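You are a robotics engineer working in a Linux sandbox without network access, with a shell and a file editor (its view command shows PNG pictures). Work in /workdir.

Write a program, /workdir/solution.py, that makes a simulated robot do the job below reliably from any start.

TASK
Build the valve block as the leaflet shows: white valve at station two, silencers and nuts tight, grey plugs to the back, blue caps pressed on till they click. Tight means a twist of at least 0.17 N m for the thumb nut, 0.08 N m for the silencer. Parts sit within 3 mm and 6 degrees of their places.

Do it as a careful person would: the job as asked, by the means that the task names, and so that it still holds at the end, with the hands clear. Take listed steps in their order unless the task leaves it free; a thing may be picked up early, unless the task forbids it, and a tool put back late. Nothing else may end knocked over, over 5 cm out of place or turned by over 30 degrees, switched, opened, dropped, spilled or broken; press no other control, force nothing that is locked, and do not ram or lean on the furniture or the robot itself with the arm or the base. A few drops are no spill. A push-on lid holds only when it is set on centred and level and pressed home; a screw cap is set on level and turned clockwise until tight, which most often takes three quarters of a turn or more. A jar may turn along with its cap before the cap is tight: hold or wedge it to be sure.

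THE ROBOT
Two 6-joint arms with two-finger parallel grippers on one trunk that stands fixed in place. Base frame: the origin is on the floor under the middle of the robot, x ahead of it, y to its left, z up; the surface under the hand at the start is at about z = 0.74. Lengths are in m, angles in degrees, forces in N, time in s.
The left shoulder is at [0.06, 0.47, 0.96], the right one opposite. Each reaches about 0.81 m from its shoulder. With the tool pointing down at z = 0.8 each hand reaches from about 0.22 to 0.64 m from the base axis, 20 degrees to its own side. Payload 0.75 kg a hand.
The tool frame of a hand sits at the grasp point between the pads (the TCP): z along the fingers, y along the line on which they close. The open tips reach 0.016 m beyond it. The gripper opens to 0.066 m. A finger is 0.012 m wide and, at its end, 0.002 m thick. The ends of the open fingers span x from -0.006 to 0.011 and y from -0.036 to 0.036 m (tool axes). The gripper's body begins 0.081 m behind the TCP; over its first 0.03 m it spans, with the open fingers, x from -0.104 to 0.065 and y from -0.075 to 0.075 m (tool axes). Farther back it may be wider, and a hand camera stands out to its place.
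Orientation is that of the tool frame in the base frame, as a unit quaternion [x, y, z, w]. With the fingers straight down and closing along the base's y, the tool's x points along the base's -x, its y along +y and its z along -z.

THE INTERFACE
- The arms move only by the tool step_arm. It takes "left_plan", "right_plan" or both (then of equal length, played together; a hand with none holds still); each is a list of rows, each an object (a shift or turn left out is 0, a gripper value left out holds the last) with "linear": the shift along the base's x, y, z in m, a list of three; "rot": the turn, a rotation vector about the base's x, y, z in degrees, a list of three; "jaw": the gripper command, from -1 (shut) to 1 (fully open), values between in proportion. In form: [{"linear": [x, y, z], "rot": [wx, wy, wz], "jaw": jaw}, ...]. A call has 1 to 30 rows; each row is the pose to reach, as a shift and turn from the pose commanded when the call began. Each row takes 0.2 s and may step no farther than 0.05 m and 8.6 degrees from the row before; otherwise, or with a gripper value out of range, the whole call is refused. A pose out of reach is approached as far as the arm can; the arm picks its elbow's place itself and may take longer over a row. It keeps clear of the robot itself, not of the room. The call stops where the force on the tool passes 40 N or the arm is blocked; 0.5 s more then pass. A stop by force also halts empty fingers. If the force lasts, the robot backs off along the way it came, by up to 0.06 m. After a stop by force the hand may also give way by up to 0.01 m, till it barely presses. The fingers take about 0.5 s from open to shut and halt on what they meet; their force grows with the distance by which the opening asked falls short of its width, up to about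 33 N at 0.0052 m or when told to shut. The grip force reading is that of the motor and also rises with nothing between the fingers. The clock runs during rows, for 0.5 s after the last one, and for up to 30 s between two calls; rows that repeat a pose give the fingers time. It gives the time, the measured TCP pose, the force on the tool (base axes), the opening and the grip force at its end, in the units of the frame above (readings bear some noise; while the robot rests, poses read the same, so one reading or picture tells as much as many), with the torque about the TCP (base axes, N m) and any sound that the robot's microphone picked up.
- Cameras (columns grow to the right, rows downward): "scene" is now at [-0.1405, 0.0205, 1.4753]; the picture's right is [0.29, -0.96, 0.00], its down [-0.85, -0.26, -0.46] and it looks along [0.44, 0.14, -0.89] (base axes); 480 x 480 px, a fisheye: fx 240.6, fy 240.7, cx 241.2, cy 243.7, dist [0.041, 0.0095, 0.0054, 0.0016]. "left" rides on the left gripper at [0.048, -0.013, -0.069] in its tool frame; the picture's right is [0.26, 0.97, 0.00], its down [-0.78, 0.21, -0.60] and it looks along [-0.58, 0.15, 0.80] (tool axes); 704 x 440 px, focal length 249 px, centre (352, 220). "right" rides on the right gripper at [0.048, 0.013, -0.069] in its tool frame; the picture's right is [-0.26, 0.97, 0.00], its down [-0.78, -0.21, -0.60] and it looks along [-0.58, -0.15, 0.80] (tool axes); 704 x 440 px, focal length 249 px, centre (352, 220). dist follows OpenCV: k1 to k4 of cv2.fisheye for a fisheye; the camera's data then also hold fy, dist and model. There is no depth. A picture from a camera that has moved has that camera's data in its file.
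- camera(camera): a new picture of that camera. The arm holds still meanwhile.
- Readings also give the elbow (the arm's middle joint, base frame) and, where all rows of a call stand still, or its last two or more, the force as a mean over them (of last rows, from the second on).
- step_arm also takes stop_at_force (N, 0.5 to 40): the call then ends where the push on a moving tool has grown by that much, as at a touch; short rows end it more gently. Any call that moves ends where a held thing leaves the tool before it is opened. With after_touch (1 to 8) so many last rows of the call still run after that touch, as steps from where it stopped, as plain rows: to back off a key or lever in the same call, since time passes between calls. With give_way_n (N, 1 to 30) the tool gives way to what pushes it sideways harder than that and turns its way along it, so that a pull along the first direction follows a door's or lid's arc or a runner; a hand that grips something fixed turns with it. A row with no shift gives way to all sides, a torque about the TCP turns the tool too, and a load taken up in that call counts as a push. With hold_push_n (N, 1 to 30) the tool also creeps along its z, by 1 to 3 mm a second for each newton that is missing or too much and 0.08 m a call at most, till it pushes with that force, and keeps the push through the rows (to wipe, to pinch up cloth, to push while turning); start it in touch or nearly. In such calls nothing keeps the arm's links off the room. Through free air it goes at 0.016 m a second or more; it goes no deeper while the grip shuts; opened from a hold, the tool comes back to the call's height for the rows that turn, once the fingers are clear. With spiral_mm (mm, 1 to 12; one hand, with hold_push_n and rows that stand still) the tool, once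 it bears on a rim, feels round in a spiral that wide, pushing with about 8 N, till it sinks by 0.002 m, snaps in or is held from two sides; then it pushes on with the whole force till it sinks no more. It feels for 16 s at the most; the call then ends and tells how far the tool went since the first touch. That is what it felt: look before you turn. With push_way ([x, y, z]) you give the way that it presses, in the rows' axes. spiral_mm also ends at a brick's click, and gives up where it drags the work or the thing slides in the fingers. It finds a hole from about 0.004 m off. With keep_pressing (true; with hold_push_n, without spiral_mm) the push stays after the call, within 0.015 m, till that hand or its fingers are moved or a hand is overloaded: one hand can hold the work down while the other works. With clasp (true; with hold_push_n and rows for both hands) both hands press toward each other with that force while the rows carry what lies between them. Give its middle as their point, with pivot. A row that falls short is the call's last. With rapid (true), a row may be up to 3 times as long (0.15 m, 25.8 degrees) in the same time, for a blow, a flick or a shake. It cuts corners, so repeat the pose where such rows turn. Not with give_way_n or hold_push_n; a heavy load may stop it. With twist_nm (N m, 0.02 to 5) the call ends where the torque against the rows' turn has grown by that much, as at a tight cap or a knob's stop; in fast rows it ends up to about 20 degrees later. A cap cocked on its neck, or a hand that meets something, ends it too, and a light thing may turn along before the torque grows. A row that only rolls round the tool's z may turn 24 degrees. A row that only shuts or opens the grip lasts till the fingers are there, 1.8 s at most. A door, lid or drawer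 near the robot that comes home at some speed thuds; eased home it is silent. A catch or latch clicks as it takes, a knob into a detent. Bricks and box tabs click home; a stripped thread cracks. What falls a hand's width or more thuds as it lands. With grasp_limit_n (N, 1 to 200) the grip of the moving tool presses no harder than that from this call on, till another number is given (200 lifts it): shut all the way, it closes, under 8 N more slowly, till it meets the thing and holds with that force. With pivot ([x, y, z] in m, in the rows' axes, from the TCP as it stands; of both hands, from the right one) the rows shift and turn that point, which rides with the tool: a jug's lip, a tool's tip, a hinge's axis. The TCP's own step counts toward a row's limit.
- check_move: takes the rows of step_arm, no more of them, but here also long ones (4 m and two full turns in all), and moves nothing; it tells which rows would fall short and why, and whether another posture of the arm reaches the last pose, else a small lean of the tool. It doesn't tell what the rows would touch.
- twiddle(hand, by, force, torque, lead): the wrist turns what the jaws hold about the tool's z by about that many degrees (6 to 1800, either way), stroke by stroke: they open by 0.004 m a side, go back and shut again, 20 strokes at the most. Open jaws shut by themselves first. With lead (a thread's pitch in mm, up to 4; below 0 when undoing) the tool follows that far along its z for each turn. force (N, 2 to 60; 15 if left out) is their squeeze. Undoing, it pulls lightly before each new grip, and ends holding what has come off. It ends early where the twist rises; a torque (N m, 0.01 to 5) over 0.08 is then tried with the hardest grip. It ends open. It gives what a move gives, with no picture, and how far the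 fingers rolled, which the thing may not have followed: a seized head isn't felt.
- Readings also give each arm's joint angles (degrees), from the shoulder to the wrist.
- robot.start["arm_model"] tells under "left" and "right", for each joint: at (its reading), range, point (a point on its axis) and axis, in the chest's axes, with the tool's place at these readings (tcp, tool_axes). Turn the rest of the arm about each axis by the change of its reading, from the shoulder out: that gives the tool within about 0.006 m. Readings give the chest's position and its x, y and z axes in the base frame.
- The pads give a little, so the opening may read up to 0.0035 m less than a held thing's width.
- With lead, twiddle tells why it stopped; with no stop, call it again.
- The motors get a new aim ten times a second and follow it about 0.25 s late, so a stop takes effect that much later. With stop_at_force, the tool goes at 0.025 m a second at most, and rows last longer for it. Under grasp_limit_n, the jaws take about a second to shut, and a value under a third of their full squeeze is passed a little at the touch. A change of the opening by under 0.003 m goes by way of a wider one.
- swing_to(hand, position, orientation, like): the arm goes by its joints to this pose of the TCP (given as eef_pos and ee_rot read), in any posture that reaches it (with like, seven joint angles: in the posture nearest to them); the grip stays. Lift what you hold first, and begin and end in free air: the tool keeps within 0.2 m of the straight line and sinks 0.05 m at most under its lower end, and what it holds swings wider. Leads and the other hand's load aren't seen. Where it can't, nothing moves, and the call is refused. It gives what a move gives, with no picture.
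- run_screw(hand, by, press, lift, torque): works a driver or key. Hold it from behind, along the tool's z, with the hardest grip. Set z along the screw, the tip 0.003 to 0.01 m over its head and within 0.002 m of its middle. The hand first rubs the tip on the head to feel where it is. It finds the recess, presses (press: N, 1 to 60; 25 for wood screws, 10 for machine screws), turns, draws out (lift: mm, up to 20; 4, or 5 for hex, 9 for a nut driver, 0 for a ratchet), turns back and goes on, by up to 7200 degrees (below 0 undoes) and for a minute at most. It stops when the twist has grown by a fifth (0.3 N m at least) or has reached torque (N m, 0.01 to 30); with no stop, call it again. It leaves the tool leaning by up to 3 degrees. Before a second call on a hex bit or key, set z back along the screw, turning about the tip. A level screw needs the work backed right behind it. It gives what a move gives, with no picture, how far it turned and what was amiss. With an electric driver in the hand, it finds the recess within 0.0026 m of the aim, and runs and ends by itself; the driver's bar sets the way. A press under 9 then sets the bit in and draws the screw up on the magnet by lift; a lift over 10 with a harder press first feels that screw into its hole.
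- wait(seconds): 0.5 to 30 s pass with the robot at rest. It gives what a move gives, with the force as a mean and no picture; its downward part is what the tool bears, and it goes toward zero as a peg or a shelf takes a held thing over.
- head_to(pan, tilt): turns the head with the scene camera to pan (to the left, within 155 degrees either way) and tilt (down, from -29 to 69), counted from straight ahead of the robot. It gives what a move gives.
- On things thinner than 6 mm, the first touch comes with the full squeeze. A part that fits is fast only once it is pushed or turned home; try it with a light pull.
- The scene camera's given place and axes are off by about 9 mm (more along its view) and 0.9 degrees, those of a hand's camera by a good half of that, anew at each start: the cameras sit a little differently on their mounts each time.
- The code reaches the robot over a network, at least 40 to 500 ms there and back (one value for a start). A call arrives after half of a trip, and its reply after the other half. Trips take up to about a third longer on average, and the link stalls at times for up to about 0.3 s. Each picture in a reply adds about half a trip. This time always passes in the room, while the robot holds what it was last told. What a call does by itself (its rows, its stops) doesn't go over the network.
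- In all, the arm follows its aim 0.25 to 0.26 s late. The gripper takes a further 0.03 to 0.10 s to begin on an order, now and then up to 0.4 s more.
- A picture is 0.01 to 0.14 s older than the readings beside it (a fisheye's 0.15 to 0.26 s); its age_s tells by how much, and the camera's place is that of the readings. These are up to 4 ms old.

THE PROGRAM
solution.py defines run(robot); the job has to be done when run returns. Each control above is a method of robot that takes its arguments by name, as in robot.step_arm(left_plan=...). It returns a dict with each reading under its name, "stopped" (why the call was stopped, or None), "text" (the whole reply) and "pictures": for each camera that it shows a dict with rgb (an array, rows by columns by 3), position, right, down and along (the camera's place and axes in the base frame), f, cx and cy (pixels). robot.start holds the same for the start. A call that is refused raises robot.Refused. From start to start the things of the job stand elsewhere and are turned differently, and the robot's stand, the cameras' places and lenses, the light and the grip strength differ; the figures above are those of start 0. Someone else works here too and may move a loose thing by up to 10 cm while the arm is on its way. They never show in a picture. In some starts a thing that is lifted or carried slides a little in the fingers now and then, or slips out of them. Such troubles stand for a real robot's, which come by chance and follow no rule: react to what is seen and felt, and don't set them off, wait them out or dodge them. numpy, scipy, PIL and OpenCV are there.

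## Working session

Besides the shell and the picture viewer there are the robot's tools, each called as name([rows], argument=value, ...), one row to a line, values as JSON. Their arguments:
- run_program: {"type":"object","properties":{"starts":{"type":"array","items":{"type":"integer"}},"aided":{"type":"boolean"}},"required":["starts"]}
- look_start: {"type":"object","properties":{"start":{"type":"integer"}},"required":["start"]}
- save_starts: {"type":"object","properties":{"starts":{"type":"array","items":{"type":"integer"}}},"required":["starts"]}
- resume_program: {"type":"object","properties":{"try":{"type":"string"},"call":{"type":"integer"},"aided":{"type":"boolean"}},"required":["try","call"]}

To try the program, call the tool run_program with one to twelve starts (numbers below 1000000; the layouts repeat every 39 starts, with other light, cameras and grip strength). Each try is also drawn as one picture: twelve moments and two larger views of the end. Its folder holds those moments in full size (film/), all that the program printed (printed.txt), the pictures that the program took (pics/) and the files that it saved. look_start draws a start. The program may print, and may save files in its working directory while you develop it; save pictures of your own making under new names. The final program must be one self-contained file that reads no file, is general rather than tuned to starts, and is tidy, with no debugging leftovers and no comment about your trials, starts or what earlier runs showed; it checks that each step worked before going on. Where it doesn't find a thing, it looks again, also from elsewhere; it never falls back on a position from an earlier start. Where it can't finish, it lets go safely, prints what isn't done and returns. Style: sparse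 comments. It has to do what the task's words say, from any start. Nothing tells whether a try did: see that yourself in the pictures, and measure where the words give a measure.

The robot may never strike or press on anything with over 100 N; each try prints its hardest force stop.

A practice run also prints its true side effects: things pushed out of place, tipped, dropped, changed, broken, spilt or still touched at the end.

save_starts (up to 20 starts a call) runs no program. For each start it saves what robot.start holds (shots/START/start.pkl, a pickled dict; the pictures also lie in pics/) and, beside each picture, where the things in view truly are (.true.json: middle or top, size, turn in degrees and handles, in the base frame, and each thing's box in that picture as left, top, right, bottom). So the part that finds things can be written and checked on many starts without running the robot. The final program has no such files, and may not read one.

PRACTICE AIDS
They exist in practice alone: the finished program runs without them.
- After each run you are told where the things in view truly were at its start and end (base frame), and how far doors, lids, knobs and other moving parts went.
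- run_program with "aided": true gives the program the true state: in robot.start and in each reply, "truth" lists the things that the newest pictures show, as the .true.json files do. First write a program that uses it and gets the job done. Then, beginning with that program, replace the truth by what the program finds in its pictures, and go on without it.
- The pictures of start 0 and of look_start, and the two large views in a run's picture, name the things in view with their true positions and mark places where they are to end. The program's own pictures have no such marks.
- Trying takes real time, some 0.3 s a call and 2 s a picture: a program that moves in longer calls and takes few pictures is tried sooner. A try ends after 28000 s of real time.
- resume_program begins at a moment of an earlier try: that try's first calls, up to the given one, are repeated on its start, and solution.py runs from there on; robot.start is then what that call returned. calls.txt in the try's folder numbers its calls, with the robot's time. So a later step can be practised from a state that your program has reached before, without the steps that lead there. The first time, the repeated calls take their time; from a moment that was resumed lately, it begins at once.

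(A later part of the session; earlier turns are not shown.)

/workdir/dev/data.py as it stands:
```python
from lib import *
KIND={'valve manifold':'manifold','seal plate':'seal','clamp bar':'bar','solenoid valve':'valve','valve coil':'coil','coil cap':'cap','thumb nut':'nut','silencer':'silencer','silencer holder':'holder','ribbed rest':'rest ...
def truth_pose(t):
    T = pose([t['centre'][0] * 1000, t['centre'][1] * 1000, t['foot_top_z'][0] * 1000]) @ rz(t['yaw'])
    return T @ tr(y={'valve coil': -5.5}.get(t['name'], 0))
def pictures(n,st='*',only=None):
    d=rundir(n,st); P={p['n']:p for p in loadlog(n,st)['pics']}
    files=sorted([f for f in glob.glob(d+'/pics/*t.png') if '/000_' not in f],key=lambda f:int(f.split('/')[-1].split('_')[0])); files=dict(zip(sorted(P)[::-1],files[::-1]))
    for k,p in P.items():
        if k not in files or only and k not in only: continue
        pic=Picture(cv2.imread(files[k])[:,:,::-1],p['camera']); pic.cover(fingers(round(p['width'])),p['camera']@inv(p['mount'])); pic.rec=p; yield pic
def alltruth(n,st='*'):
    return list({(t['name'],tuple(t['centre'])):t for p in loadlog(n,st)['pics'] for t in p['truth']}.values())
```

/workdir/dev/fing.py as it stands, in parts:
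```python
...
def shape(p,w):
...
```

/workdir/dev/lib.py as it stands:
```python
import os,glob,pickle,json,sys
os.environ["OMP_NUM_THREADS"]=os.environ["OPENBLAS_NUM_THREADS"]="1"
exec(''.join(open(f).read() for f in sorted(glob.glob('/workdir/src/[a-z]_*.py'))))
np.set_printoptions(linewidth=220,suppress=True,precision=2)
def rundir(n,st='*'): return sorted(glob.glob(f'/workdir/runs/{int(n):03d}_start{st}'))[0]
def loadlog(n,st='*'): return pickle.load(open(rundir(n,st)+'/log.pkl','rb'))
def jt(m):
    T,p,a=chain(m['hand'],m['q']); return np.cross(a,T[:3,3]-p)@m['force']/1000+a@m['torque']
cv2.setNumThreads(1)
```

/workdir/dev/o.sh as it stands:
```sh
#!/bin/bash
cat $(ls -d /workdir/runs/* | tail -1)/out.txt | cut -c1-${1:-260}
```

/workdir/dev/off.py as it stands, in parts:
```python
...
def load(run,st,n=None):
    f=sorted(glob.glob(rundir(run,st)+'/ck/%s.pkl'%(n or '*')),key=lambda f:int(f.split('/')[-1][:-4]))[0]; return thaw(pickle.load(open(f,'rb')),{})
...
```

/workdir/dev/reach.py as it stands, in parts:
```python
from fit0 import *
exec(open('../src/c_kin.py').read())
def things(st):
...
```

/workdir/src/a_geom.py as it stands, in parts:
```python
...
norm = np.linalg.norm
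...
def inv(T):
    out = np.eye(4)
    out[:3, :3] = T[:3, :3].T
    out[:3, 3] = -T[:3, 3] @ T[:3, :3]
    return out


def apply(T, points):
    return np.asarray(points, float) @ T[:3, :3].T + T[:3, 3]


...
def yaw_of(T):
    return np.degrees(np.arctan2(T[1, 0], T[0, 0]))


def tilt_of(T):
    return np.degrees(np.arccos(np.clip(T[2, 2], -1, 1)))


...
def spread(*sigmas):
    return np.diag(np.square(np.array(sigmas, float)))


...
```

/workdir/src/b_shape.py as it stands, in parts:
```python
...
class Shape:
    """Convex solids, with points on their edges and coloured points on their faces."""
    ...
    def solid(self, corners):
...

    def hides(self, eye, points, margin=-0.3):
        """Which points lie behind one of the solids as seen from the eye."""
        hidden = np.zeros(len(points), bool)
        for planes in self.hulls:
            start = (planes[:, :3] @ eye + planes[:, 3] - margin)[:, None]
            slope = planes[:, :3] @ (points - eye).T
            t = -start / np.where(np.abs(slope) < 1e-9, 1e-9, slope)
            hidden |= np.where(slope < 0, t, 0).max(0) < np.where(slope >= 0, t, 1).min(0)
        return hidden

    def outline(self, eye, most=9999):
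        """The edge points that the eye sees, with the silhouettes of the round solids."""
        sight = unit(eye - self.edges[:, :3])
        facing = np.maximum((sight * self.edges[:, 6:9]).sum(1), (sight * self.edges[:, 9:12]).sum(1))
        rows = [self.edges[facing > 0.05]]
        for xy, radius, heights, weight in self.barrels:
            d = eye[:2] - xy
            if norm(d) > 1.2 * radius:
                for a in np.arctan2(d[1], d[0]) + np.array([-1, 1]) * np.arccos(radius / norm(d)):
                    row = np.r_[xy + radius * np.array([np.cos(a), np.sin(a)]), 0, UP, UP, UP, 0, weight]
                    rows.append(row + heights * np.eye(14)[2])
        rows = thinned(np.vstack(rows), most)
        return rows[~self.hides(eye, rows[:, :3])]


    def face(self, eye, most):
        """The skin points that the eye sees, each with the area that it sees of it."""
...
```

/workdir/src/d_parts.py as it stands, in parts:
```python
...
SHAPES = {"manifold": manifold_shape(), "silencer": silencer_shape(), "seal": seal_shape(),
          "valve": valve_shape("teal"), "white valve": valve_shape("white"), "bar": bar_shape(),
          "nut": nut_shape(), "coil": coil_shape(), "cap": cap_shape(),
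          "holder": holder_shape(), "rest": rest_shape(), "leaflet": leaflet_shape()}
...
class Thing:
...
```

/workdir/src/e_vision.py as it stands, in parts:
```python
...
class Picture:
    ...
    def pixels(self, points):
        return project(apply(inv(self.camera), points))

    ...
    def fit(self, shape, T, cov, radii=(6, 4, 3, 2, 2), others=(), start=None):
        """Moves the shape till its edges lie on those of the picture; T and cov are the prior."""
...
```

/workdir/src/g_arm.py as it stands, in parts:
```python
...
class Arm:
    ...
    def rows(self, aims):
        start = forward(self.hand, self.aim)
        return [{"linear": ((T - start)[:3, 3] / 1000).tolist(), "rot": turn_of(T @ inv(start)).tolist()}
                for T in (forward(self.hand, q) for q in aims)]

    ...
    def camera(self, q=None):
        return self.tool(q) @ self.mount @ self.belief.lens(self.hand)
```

run_program(starts=[31], aided=true)

```text
start 31: the program ran to its end; ended at 37 s after 24 calls; force stops 0; side effects: none; picture: runs/029_start31/film.png
truly, at the start (base frame, m): valve manifold middle [0.41, -0.016, 0.785], turned -96.0 degrees; seal plate middle [0.492, -0.345, 0.757], turned -90.0 degrees; clamp bar middle [0.422, -0.345, 0.76], turned -90.0 degrees; solenoid valve middle [0.64, 0.174, 0.772], turned 69.0 degrees; valve coil middle [0.518, -0.039, 0.754], turned 135.0 degrees; solenoid valve middle [0.484, 0.206, 0.772], turned -159.0 degrees; valve coil middle [0.565, 0.203, 0.754], turned 15.0 degrees; solenoid valve middle [0.472, 0.322, 0.772], turned 137.0 degrees; valve coil middle [0.521, 0.121, 0.754], turned -177.0 degrees; solenoid valve middle [0.388, 0.264, 0.772], turned 10.0 degrees; valve coil middle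 [0.332, 0.255, 0.754], turned -84.0 degrees; silencer middle [0.361, -0.292, 0.759], turned 144.0 degrees; ribbed rest middle [0.467, -0.345, 0.747], turned -90.0 degrees; silencer holder middle [0.262, -0.274, 0.747], turned -114.0 degrees; leaflet middle [0.697, -0.132, 0.873], turned -87.0 degrees
truly, at the end (base frame, m): valve manifold middle [0.41, -0.016, 0.785], turned -96.0 degrees; seal plate middle [0.492, -0.345, 0.757], turned -90.0 degrees; clamp bar middle [0.422, -0.345, 0.76], turned -90.0 degrees; solenoid valve middle [0.64, 0.174, 0.772], turned 69.0 degrees; valve coil middle [0.518, -0.039, 0.754], turned 135.0 degrees; solenoid valve middle [0.484, 0.206, 0.772], turned -159.0 degrees; valve coil middle [0.565, 0.203, 0.754], turned 15.0 degrees; solenoid valve middle [0.472, 0.322, 0.772], turned 137.0 degrees; valve coil middle [0.521, 0.121, 0.754], turned -177.0 degrees; solenoid valve middle [0.388, 0.264, 0.772], turned 10.0 degrees; valve coil middle [0.332, 0.255, 0.754], turned -84.0 degrees; leaflet middle [0.697, -0.132, 0.873], turned -87.0 degrees; silencer holder middle [0.262, -0.274, 0.747], turned -114.0 degrees; ribbed rest middle [0.467, -0.345, 0.747], turned -90.0 degrees
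```

```bash
cd /workdir/dev && ./o.sh; cat > /tmp/t.py <<'E'
from data import *
ims=[]
for p in pictures(29,31):
    im=cv2.resize((255*(p.rgb[:,:,::-1]/255)**.6).astype(np.uint8),None,fx=1.5,fy=1.5); T=p.rec['other']
    for z in (-81,):
        u=p.pixels(apply(T,[(-104,-75,z),(65,-75,z),(65,75,z),(-104,75,z)]))*1.5; cv2.polylines(im,[u.astype(np.int32)],True,(0,255,255),1)
    cv2.circle(im,tuple((p.pixels(apply(T,(0,0,16)))*1.5).astype(int)),2,(0,0,255))
    ims.append(im[0:400,300:700])
ims+=[ims[0]*0]*(-len(ims)%4)
cv2.imwrite('/tmp/a.png',np.vstack([np.hstack(ims[i:i+4]) for i in range(0,len(ims),4)]))
E
python - < /tmp/t.py
```

```text
#0 [ -24.12   31.86  115.14 -120.66   94.45  150.09] 2.806692619393174
#5 [  45.22   24.93   69.6    -0.69   85.23 -159.2 ] [ 400.2 -130.6  983.4   24.5  179.3]
#7 [  45.21   25.05   69.48   -0.6    85.31 -120.4 ] [ 400.2 -130.3  983.   -14.3  179.4]
#9 [ 45.21  25.09  69.43  -0.5   85.43 -80.6 ] [ 399.8 -130.2  982.9  -54.2  179.5]
#11 [ 45.21  25.1   69.41  -0.29  85.41 -45.5 ] [ 399.4 -129.5  982.9  -89.3  179.7]
#13 [45.2  25.12 69.39 -0.3  85.13 -0.9 ] [ 400.2 -128.9  982.9 -133.9  179.5]
#15 [45.17 25.16 69.53 -0.31 84.84 44.2 ] [ 400.8 -128.8  981.8 -179.   179.4]
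#17 [45.2  25.13 69.73 -0.6  84.66 89.2 ] [ 401.2 -129.4  981.   136.1  179.2]
#19 [ 45.19  25.16  69.71  -0.7   84.93 134.4 ] [ 400.9 -130.3  980.9   90.8  179.3]
#19 [  34.93   18.78  114.27  124.26   58.93 -142.84] 3.2810706273312387
#22 [ 34.93  18.78 114.27 124.26  58.93 -52.84] 2.8310706273312385
```

View /tmp/a.png

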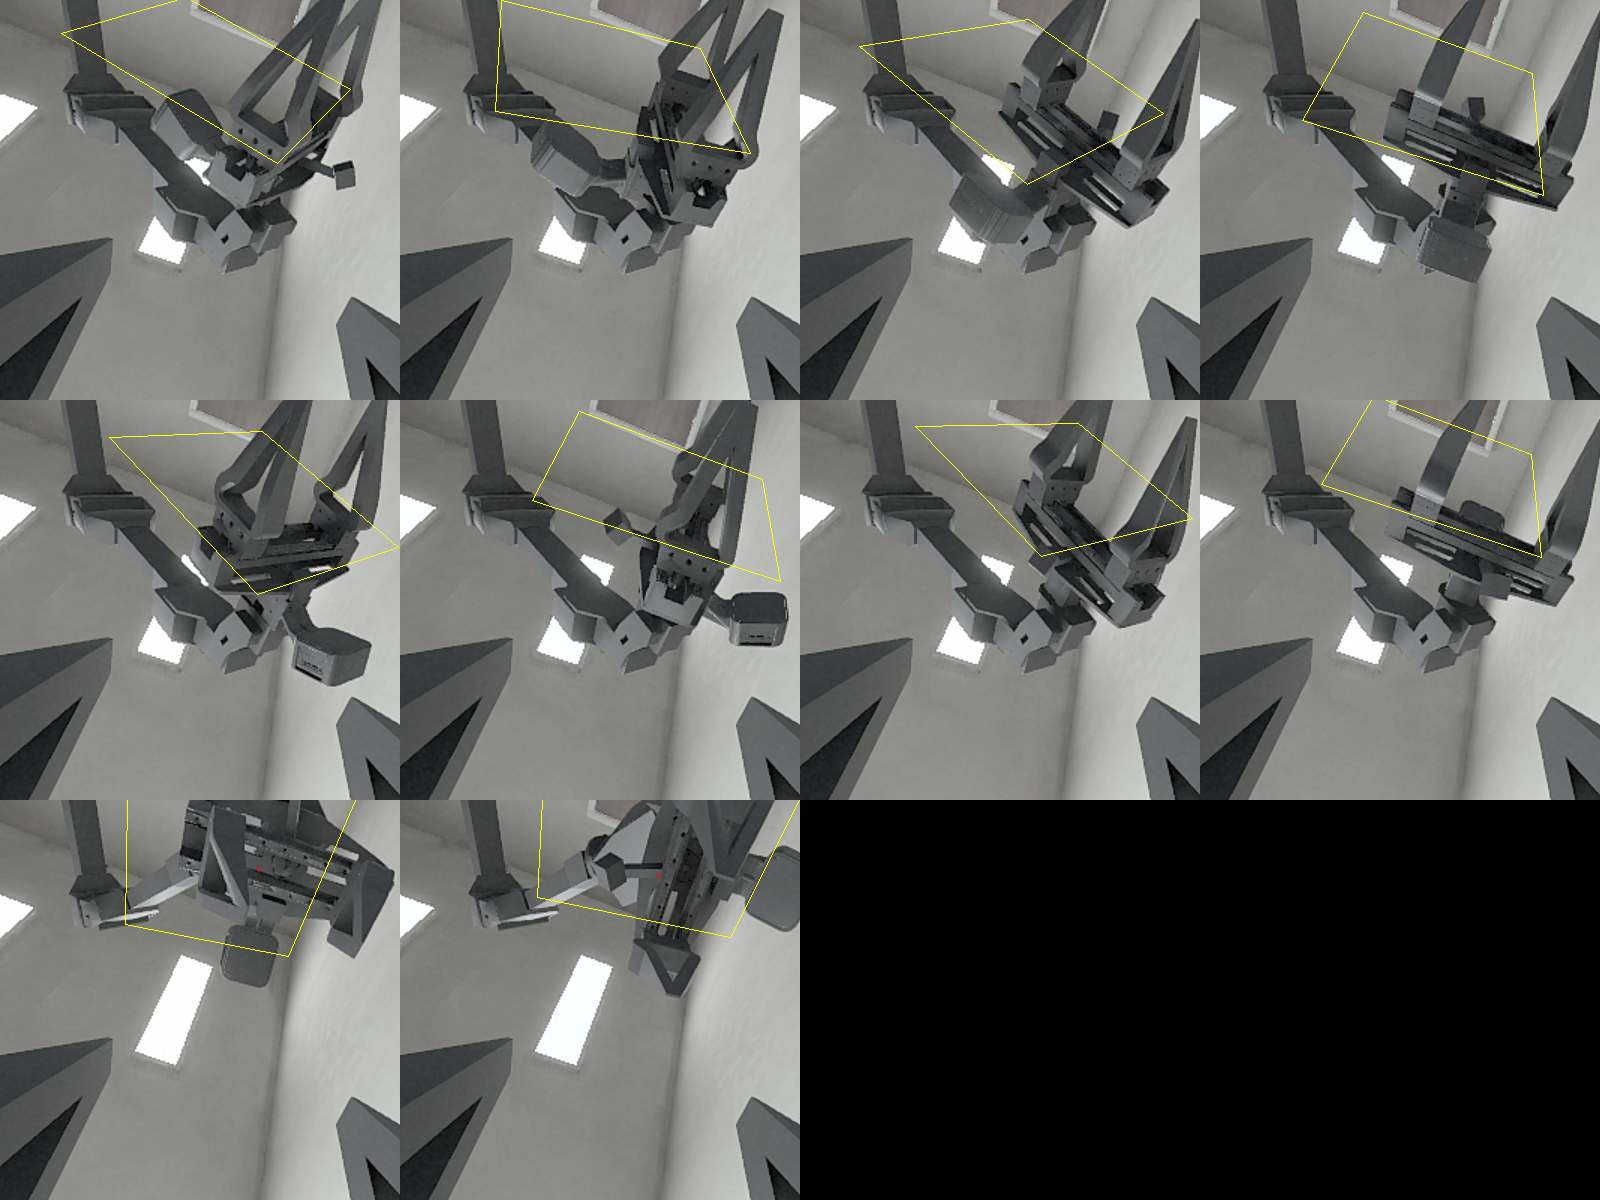

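```bash
cd /workdir && awk -F'[# ]' '$2>=408 && $2<=600' runs/028_start31/out.txt | cut -c1-200; awk -F'[# ]' '$2>42 && $2<=147' runs/028_start31/out.txt | cut -c1-200
```

```text
#408   SITS valve 0.66 [ 0.3 -0.2 -0.1 -0.5  0.2] truth [60.3  0.3 34.   0.   0. ]
#408 CK  719 cpu 98
#408 MOVE bar right w 16 [ 433. -346.  754.   90.    0.] lean 0 -> seat 0.0 lean 0 [ 54.  51.  54.   1.  76. 149.]
#411   locate True 0.98 [ 5.4  0.6 -4.1  0.   0.1  0.4]
#419   picked True 0.81 w 15.2 [ 0.5  0.  -2.1 -0.4  0.   0. ]
#422   held 0.93 [ 0.1 -0.2  1.4 -0.1  0.   0. ]
#422   at [-1.1  0.7 37.  -0.2  0.6] truth [  -6.5    1.2   38.  -180.     1. ] F [2. 2. 3.]
#431   at [-0.6  0.4 19.6  0.   0.7] truth [  -5.4    0.4   22.  -180.     0. ] F [ 3.  2. 12.]
#434   held 0.91 [ 0.1  0.1  1.6 -0.  -0.3  0. ]
#434   at [ 2.6 -1.3 35.3  0.1  0.2] truth [  -2.2   -1.3   36.  -180.     1. ] F [ -8. -11.  -1.]
#441   home 7 [  1.6   2.4 -13.3   0.   -0.2  -0.1] [-0.   0.6 -1.5  0.6  0.4  0. ]
#444   no manifold 0.49
#444 TROUBLE the manifold isn't where it was
#447    >> step_arm ['right hand out of reach, approached as far as the arm can: row 17 (row 17: joint 2 at its end (1 is at the shoulder); short by 0.011 m and 1.0 degrees)']
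#448 TROUBLE the bar doesn't sit right in the fingers
#448   held 0.18 [0. 0. 0. 0. 0. 0.]
#449    >> step_arm ['right hand out of reach, approached as far as the arm can: row 5 (row 5: joint 2 at its end (1 is at the shoulder); short by 0.005 m and 0.0 degrees)']
#450    >> step_arm ['right hand out of reach, approached as far as the arm can: row 2 (row 2: joint 2 at its end (1 is at the shoulder); short by 0.015 m and 3.0 degrees)']
#452    >> step_arm ['right hand out of reach, approached as far as the arm can: row 7 (row 7: joint 2 at its end (1 is at the shoulder); short by 0.006 m and 0.0 degrees)']
#454    >> step_arm ['right hand out of reach, approached as far as the arm can: row 5 (row 5: joint 2 at its end (1 is at the shoulder); short by 0.011 m and 1.0 degrees)']
#456   home 8 [ 16.6  53.6 -35.8  -1.3  -0.3  -0.8] [  2.1   3.6   0.1 -14.5   5.4   0.3]
#463 MOVE bar left w 16 [288. 148. 747.  29.  16.] lean 11 -> seat 0.0 lean 8 [-52.  53.  49.  -9.  74.  47.]
#467   locate False 0.96 [-6.2 -2.6 -5.3 -9.8 12.1 -1.3]
#467   picked False 0.18 w 65.9 
#467 MOVE bar left w 16 [285. 144. 740.  29.   0.] lean 7 -> seat 0.0 lean 8 [-52.  53.  49.  -9.  74.  47.]
#471   locate True 0.98 [-1.   0.3  0.1 -0.   0.   0. ]
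#480   picked True 0.89 w 15.2 [-0.7  0.   0.1  0.  -0.9 -0. ]
#482   held 0.89 [-0.4  0.1 -0.1  0.5 -7.4  0.2]
#482   at [ 1.5 -1.7 36.5 -0.3  7.1] truth [ -0.2  -1.1  23.  179.    7. ] F [-2.  2.  2.]
#491   at [ 0.1  0.6 -0.3  0.1  1.1] truth [  -0.4    0.9   -1.  -180.     1. ] F [ 2. -4.  4.]
#496   SITS bar 0.8 [ 0.   0.5 -0.1  0.2  0.1] truth [   0.6  -15.    68.  -180.     0. ]
#496 CK  863 cpu 106
#496 MOVE nut left w 24 [252. -67. 739.   0.   0.] lean 0 -> seat -98.0 lean 0 [-47.  40.  72.  -4.  70.  -9.]
#499   locate True 0.69 [-4.2  3.3  5.3 -0.  -0.1 -0. ]
#507   picked True 0.6 w 22.6 [ 0.5 -0.  -0.1 -0.1 -0.1  0. ]
#510   at [  1.3  -0.3  25.7 -89.3   0.5] truth None F [1. 0. 2.]
#517   held 0.72 [-0.2 -0.1  0.9  0.1  2.1  0. ]
#517   at [  1.7   0.9   7.4 -89.5   2.6] truth None F [-1. -0. 14.]
#537   home 13 [ -1.3   0.2 -13.   -0.5  -1.1  -0.3] [ 1.   0.6 -3.9  0.1 -0.1  0.1]
#585   roll {'twist_nm': 0.07} 43 [ 0.12  0.28 -0.12] 22.6 torque grew by the amount aske
#595   roll {'twist_nm': 0.21} -133 [ 0.13  0.12 -0.37] 22.6 torque grew by the amount aske
#600   SITS nut 0.84 [ 0.  -0.1  0.2  0.   0.1] truth None
#600 CK  1037 cpu 109
#600 MOVE nut right w 24 [ 352. -213.  739.    0.    0.] lean 0 -> seat 98.0 lean 0 [48. 33. 84.  1. 63. -7.]
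#45   locate True 0.87 [-0.1  1.2  0.4  0.1 -0.   0. ]
#54   picked True 0.72 w 14.8 [-0.3  0.   0.  -0.3 -1.5  0. ]
#66 MOVE silencer left w 16 [300. 131. 740. -30.   1.] lean 1 -> seat -134.0 lean 0 [-41.  43.  74.  -4.  65.  -4.]
#71   locate True 0.85 [-1.2 -2.7  2.1  0.1  0.2 -0. ]
#82   home 10 [  0.2  -1.8 -57.5   0.2  -0.4   0.1] [ 0.3 -1.6 -1.4 -0.1 -0.4 -0.2]
#85   picked True 0.79 w 14.8 [-1.4 -0.  -0.6 -0.2  0.1  0. ]
#88   at [  -1.7   -1.    24.3 -113.7    0.4] truth [-1.4 -2.1 24.  28.   1. ] F [-2. -0.  3.]
#95   home 7 [  0.8  -1.8 -17.3   0.3   0.3   0. ] [-0.6 -0.4 -4.   0.  -0.2  0.2]
#98   at [   0.3   -0.3    3.7 -113.7    0.6] truth [ 0.5 -0.9  4.  26.   0. ] F [ 3. -2. 13.]
#105 manifold left q 0.64 seen 246 [-0.4  -2.41  0.01  0.    0.    0.51]
#132   roll {'twist_nm': 0.07} 13 [-0.2  -0.17 -0.12] 14.4 torque grew by the amount aske
#142   roll {'twist_nm': 0.1} -157 [ 0.3   0.03 -0.09] 14.4 torque grew by the amount aske
#147   SITS silencer 0.8 [-0.   0.   0.  -0.   0.2] truth None
#147 CK  298 cpu 76
#147 MOVE silencer right w 16 [ 287. -263.  740.    0.    0.] lean 0 -> seat 134.0 lean 0 [ 42.  35.  88.   1.  57. -13.]
```

```bash
cd /workdir/dev && python show.py 28:31 2 1.1 411 417 422 431
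```

```text
(no output)
```

View /tmp/a.png

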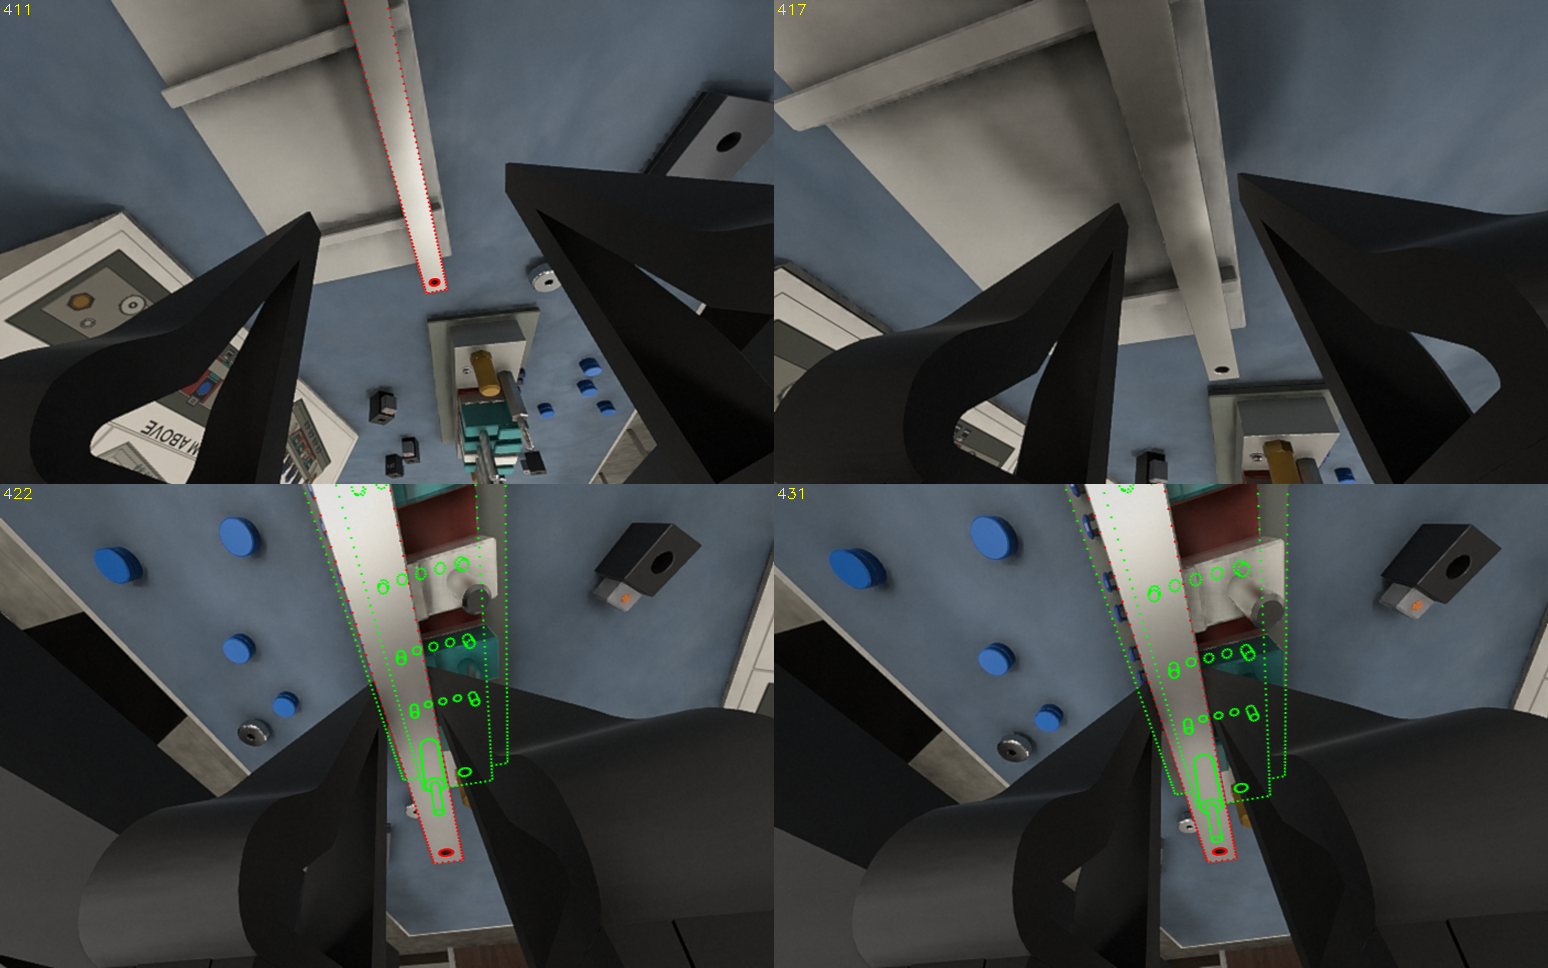

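```bash
cd /workdir && python - <<'E'
import re
p='src/b_shape.py'; s=open(p).read()
s=s.replace('''    def hides(self, eye''','''    def join(self, other, T):
        """Takes in another shape, which stands upright at T."""
        def moved(rows, vectors):
            out = rows.copy()
            out[:, :3 * vectors] = (rows[:, :3 * vectors].reshape(-1, 3) @ T[:3, :3].T).reshape(len(rows), -1)
            return out + np.r_[T[:3, 3], np.zeros(rows.shape[1] - 3)]

        self.edges, self.skin = np.vstack([self.edges, moved(other.edges, 4)]), np.vstack([self.skin, moved(other.skin, 2)])
        self.barrels += [(apply(T, (*xy, 0))[:2], radius, zs + T[2, 3], weight) for xy, radius, zs, weight in other.barrels]
        for corners in other.corners:
            self.solid(apply(T, corners))
        return self

    def hides(self, eye''')
s=s.replace("        return rows[~self.hides(eye, rows[:, :3])]\n\n\n","        return rows[~self.hides(eye, rows[:, :3])]\n\n")
s=s.rstrip('\n')+'\n'
open(p,'w').write(s)
p='src/c_kin.py'; s=open(p).read(); s='\n\n'+s.lstrip('\n'); open(p,'w').write(s)
import pickle,glob
print([ (pickle.load(open(f,'rb'))['pictures']['left']['f'],pickle.load(open(f,'rb'))['pictures']['left']['cx']) for f in glob.glob('shots/*/start.pkl')[:10]])
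E
cd dev; cat > /tmp/t.py <<'E'
from data import *
import time
def P6(T): return np.r_[T[:3, 3], yaw_of(T), tilt_of(T)].round(1)
for p in pictures(28,31):
    th=p.rec['things']; held=[Thing(k,T) for k,T,s,h in th if h]
    F={k:p.camera@T for k,_,T,q,_ in p.rec['fits']}
    if not held or 'manifold' not in F or p.rec['n']<250 or held[0].kind not in F: continue
    M=th[0][1]; s=Shape().join(SHAPES['manifold'],np.eye(4))
    for k,T,se,h in th:
        if se: s.join(SHAPES[k],inv(M)@T)
    h=held[0]; h.T=F[h.kind]; t0=time.time()
    f=p.fit(s,F['manifold'],spread(3,3,2,.5,.5,1),(6,4,3,2,2),held); dt=time.time()-t0
    tt=[t for t in p.rec['truth'] if KIND.get(t['name'])==h.kind.replace('white ','')]; m=[t for t in p.rec['truth'] if KIND.get(t['name'])=='manifold']
    if not tt or not m: continue
    t=min(tt,key=lambda t:norm((truth_pose(t)-h.T)[:3,3])); R=inv(truth_pose(m[0]))@truth_pose(t)
    print(p.rec['n'],h.kind,'q %.2f'%f.quality,int(f.seen),'old',((inv(F['manifold'])@h.T-R)[:3,3]).round(1),'new',((inv(f.T)@h.T-R)[:3,3]).round(1),t['tilt'],'%.3f'%dt)
E
python - < /tmp/t.py
```

```text
[(249.0, 352.0), (249.0, 352.0), (249.0, 352.0), (249.0, 352.0), (249.0, 352.0), (249.0, 352.0), (249.0, 352.0), (249.0, 352.0), (249.0, 352.0), (249.0, 352.0)]
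265 valve q 0.73 818 old [-0.9 -0.4  0.2] new [-0.4 -0.4  0.2] 1 0.070
279 valve q 0.71 698 old [ 0.4 -0.  -0.1] new [ 0.7 -0.  -0.1] 1 0.060
299 white valve q 0.64 951 old [-0.5 -0.4  0.8] new [-0.5 -0.5  0.4] 1 0.079
307 white valve q 0.59 882 old [-1.  -0.1 -0.4] new [-1.  -0.4 -0.6] 0 0.097
327 valve q 0.63 875 old [-1.2 -0.  -0.3] new [-1.2 -0.1 -0.6] 1 0.093
339 valve q 0.59 719 old [ 0.3 -0.1  0.1] new [ 0.  -0.1  0.1] 2 0.087
342 valve q 0.58 855 old [-0.6 -0.3  0.7] new [-0.8 -0.4  0.6] 1 0.153
350 valve q 0.58 682 old [-0.2 -0.2 -0.2] new [-0.4 -0.3 -0.1] 0 0.156
394 valve q 0.56 813 old [-0.2 -0.8 -0.3] new [-0.4 -1.1  0.1] 1 0.092
403 valve q 0.50 583 old [-0.2  0.3 -0.4] new [-0.2  0.3  0.1] 1 0.081
422 bar q 0.54 335 old [ 5.4 -0.5 -1. ] new [ 4.6 -1.1 -0.7] 1 0.067
431 bar q 0.60 327 old [ 4.8  0.  -2.4] new [ 4.2 -0.5 -2. ] 0 0.093
434 bar q 0.60 337 old [ 4.8 -0.  -0.7] new [ 4.5 -0.4 -0.5] 1 0.088
444 bar q 0.60 327 old [ 5.1  0.4 -2.6] new [ 4.5 -0.4 -2.1] 0 0.064
482 bar q 0.68 528 old [ 1.7 -0.6 13.5] new [ 1.5 -0.5 13.5] 7 0.089
491 bar q 0.61 605 old [ 0.5 -0.3  0.7] new [ 0.3 -0.3  0.4] 1 0.126
617 nut q 0.60 671 old [-1.5  0.7  1.4] new [-0.9  0.5  2. ] 1 0.082
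625 nut q 0.51 566 old [-0.6 -0.3  1.3] new [-0.4 -0.2  1.7] 0 0.090
728 coil q 0.65 1193 old [-0.9  0.9 -0.5] new [-1.   0.7 -0.7] 0 0.123
740 coil q 0.54 972 old [-1.3  1.3 -0.8] new [-1.2  1.1 -0.8] 0 0.109
758 coil q 0.59 1346 old [-0.5  0.6  0.5] new [-1.1  0.5  0.3] 0 0.137
777 coil q 0.48 1065 old [-0.7  0.3 -0.1] new [-0.6 -0.1  0.4] 2 0.122
796 coil q 0.75 1265 old [-1.1 -0.9  0.5] new [-1.1 -1.2  1.4] 0 0.125
806 coil q 0.73 1279 old [-1.1 -0.1  2.1] new [-0.8 -0.3  2.9] 2 0.129
809 coil q 0.73 1300 old [-0.9 -0.2  1.6] new [-0.6 -0.6  2.2] 1 0.136
822 coil q 0.65 1077 old [-1.2 -0.4  1. ] new [-0.8 -0.8  1.4] 2 0.122
```

```bash
cd /workdir/dev && python show.py 28:31 3 5 422 431 491 crop=290,200,430,370 && cp /tmp/a.png /tmp/b.png && python show.py 28:31 3 5 422 431 491 crop=280,0,420,60 && python -c "
import cv2,numpy as np
a=np.vstack([cv2.imread('/tmp/a.png'),cv2.imread('/tmp/b.png')]); cv2.imwrite('/tmp/a.png',cv2.resize(a,None,fx=.85,fy=.85,interpolation=cv2.INTER_AREA))"
```

```text
(no output)
```

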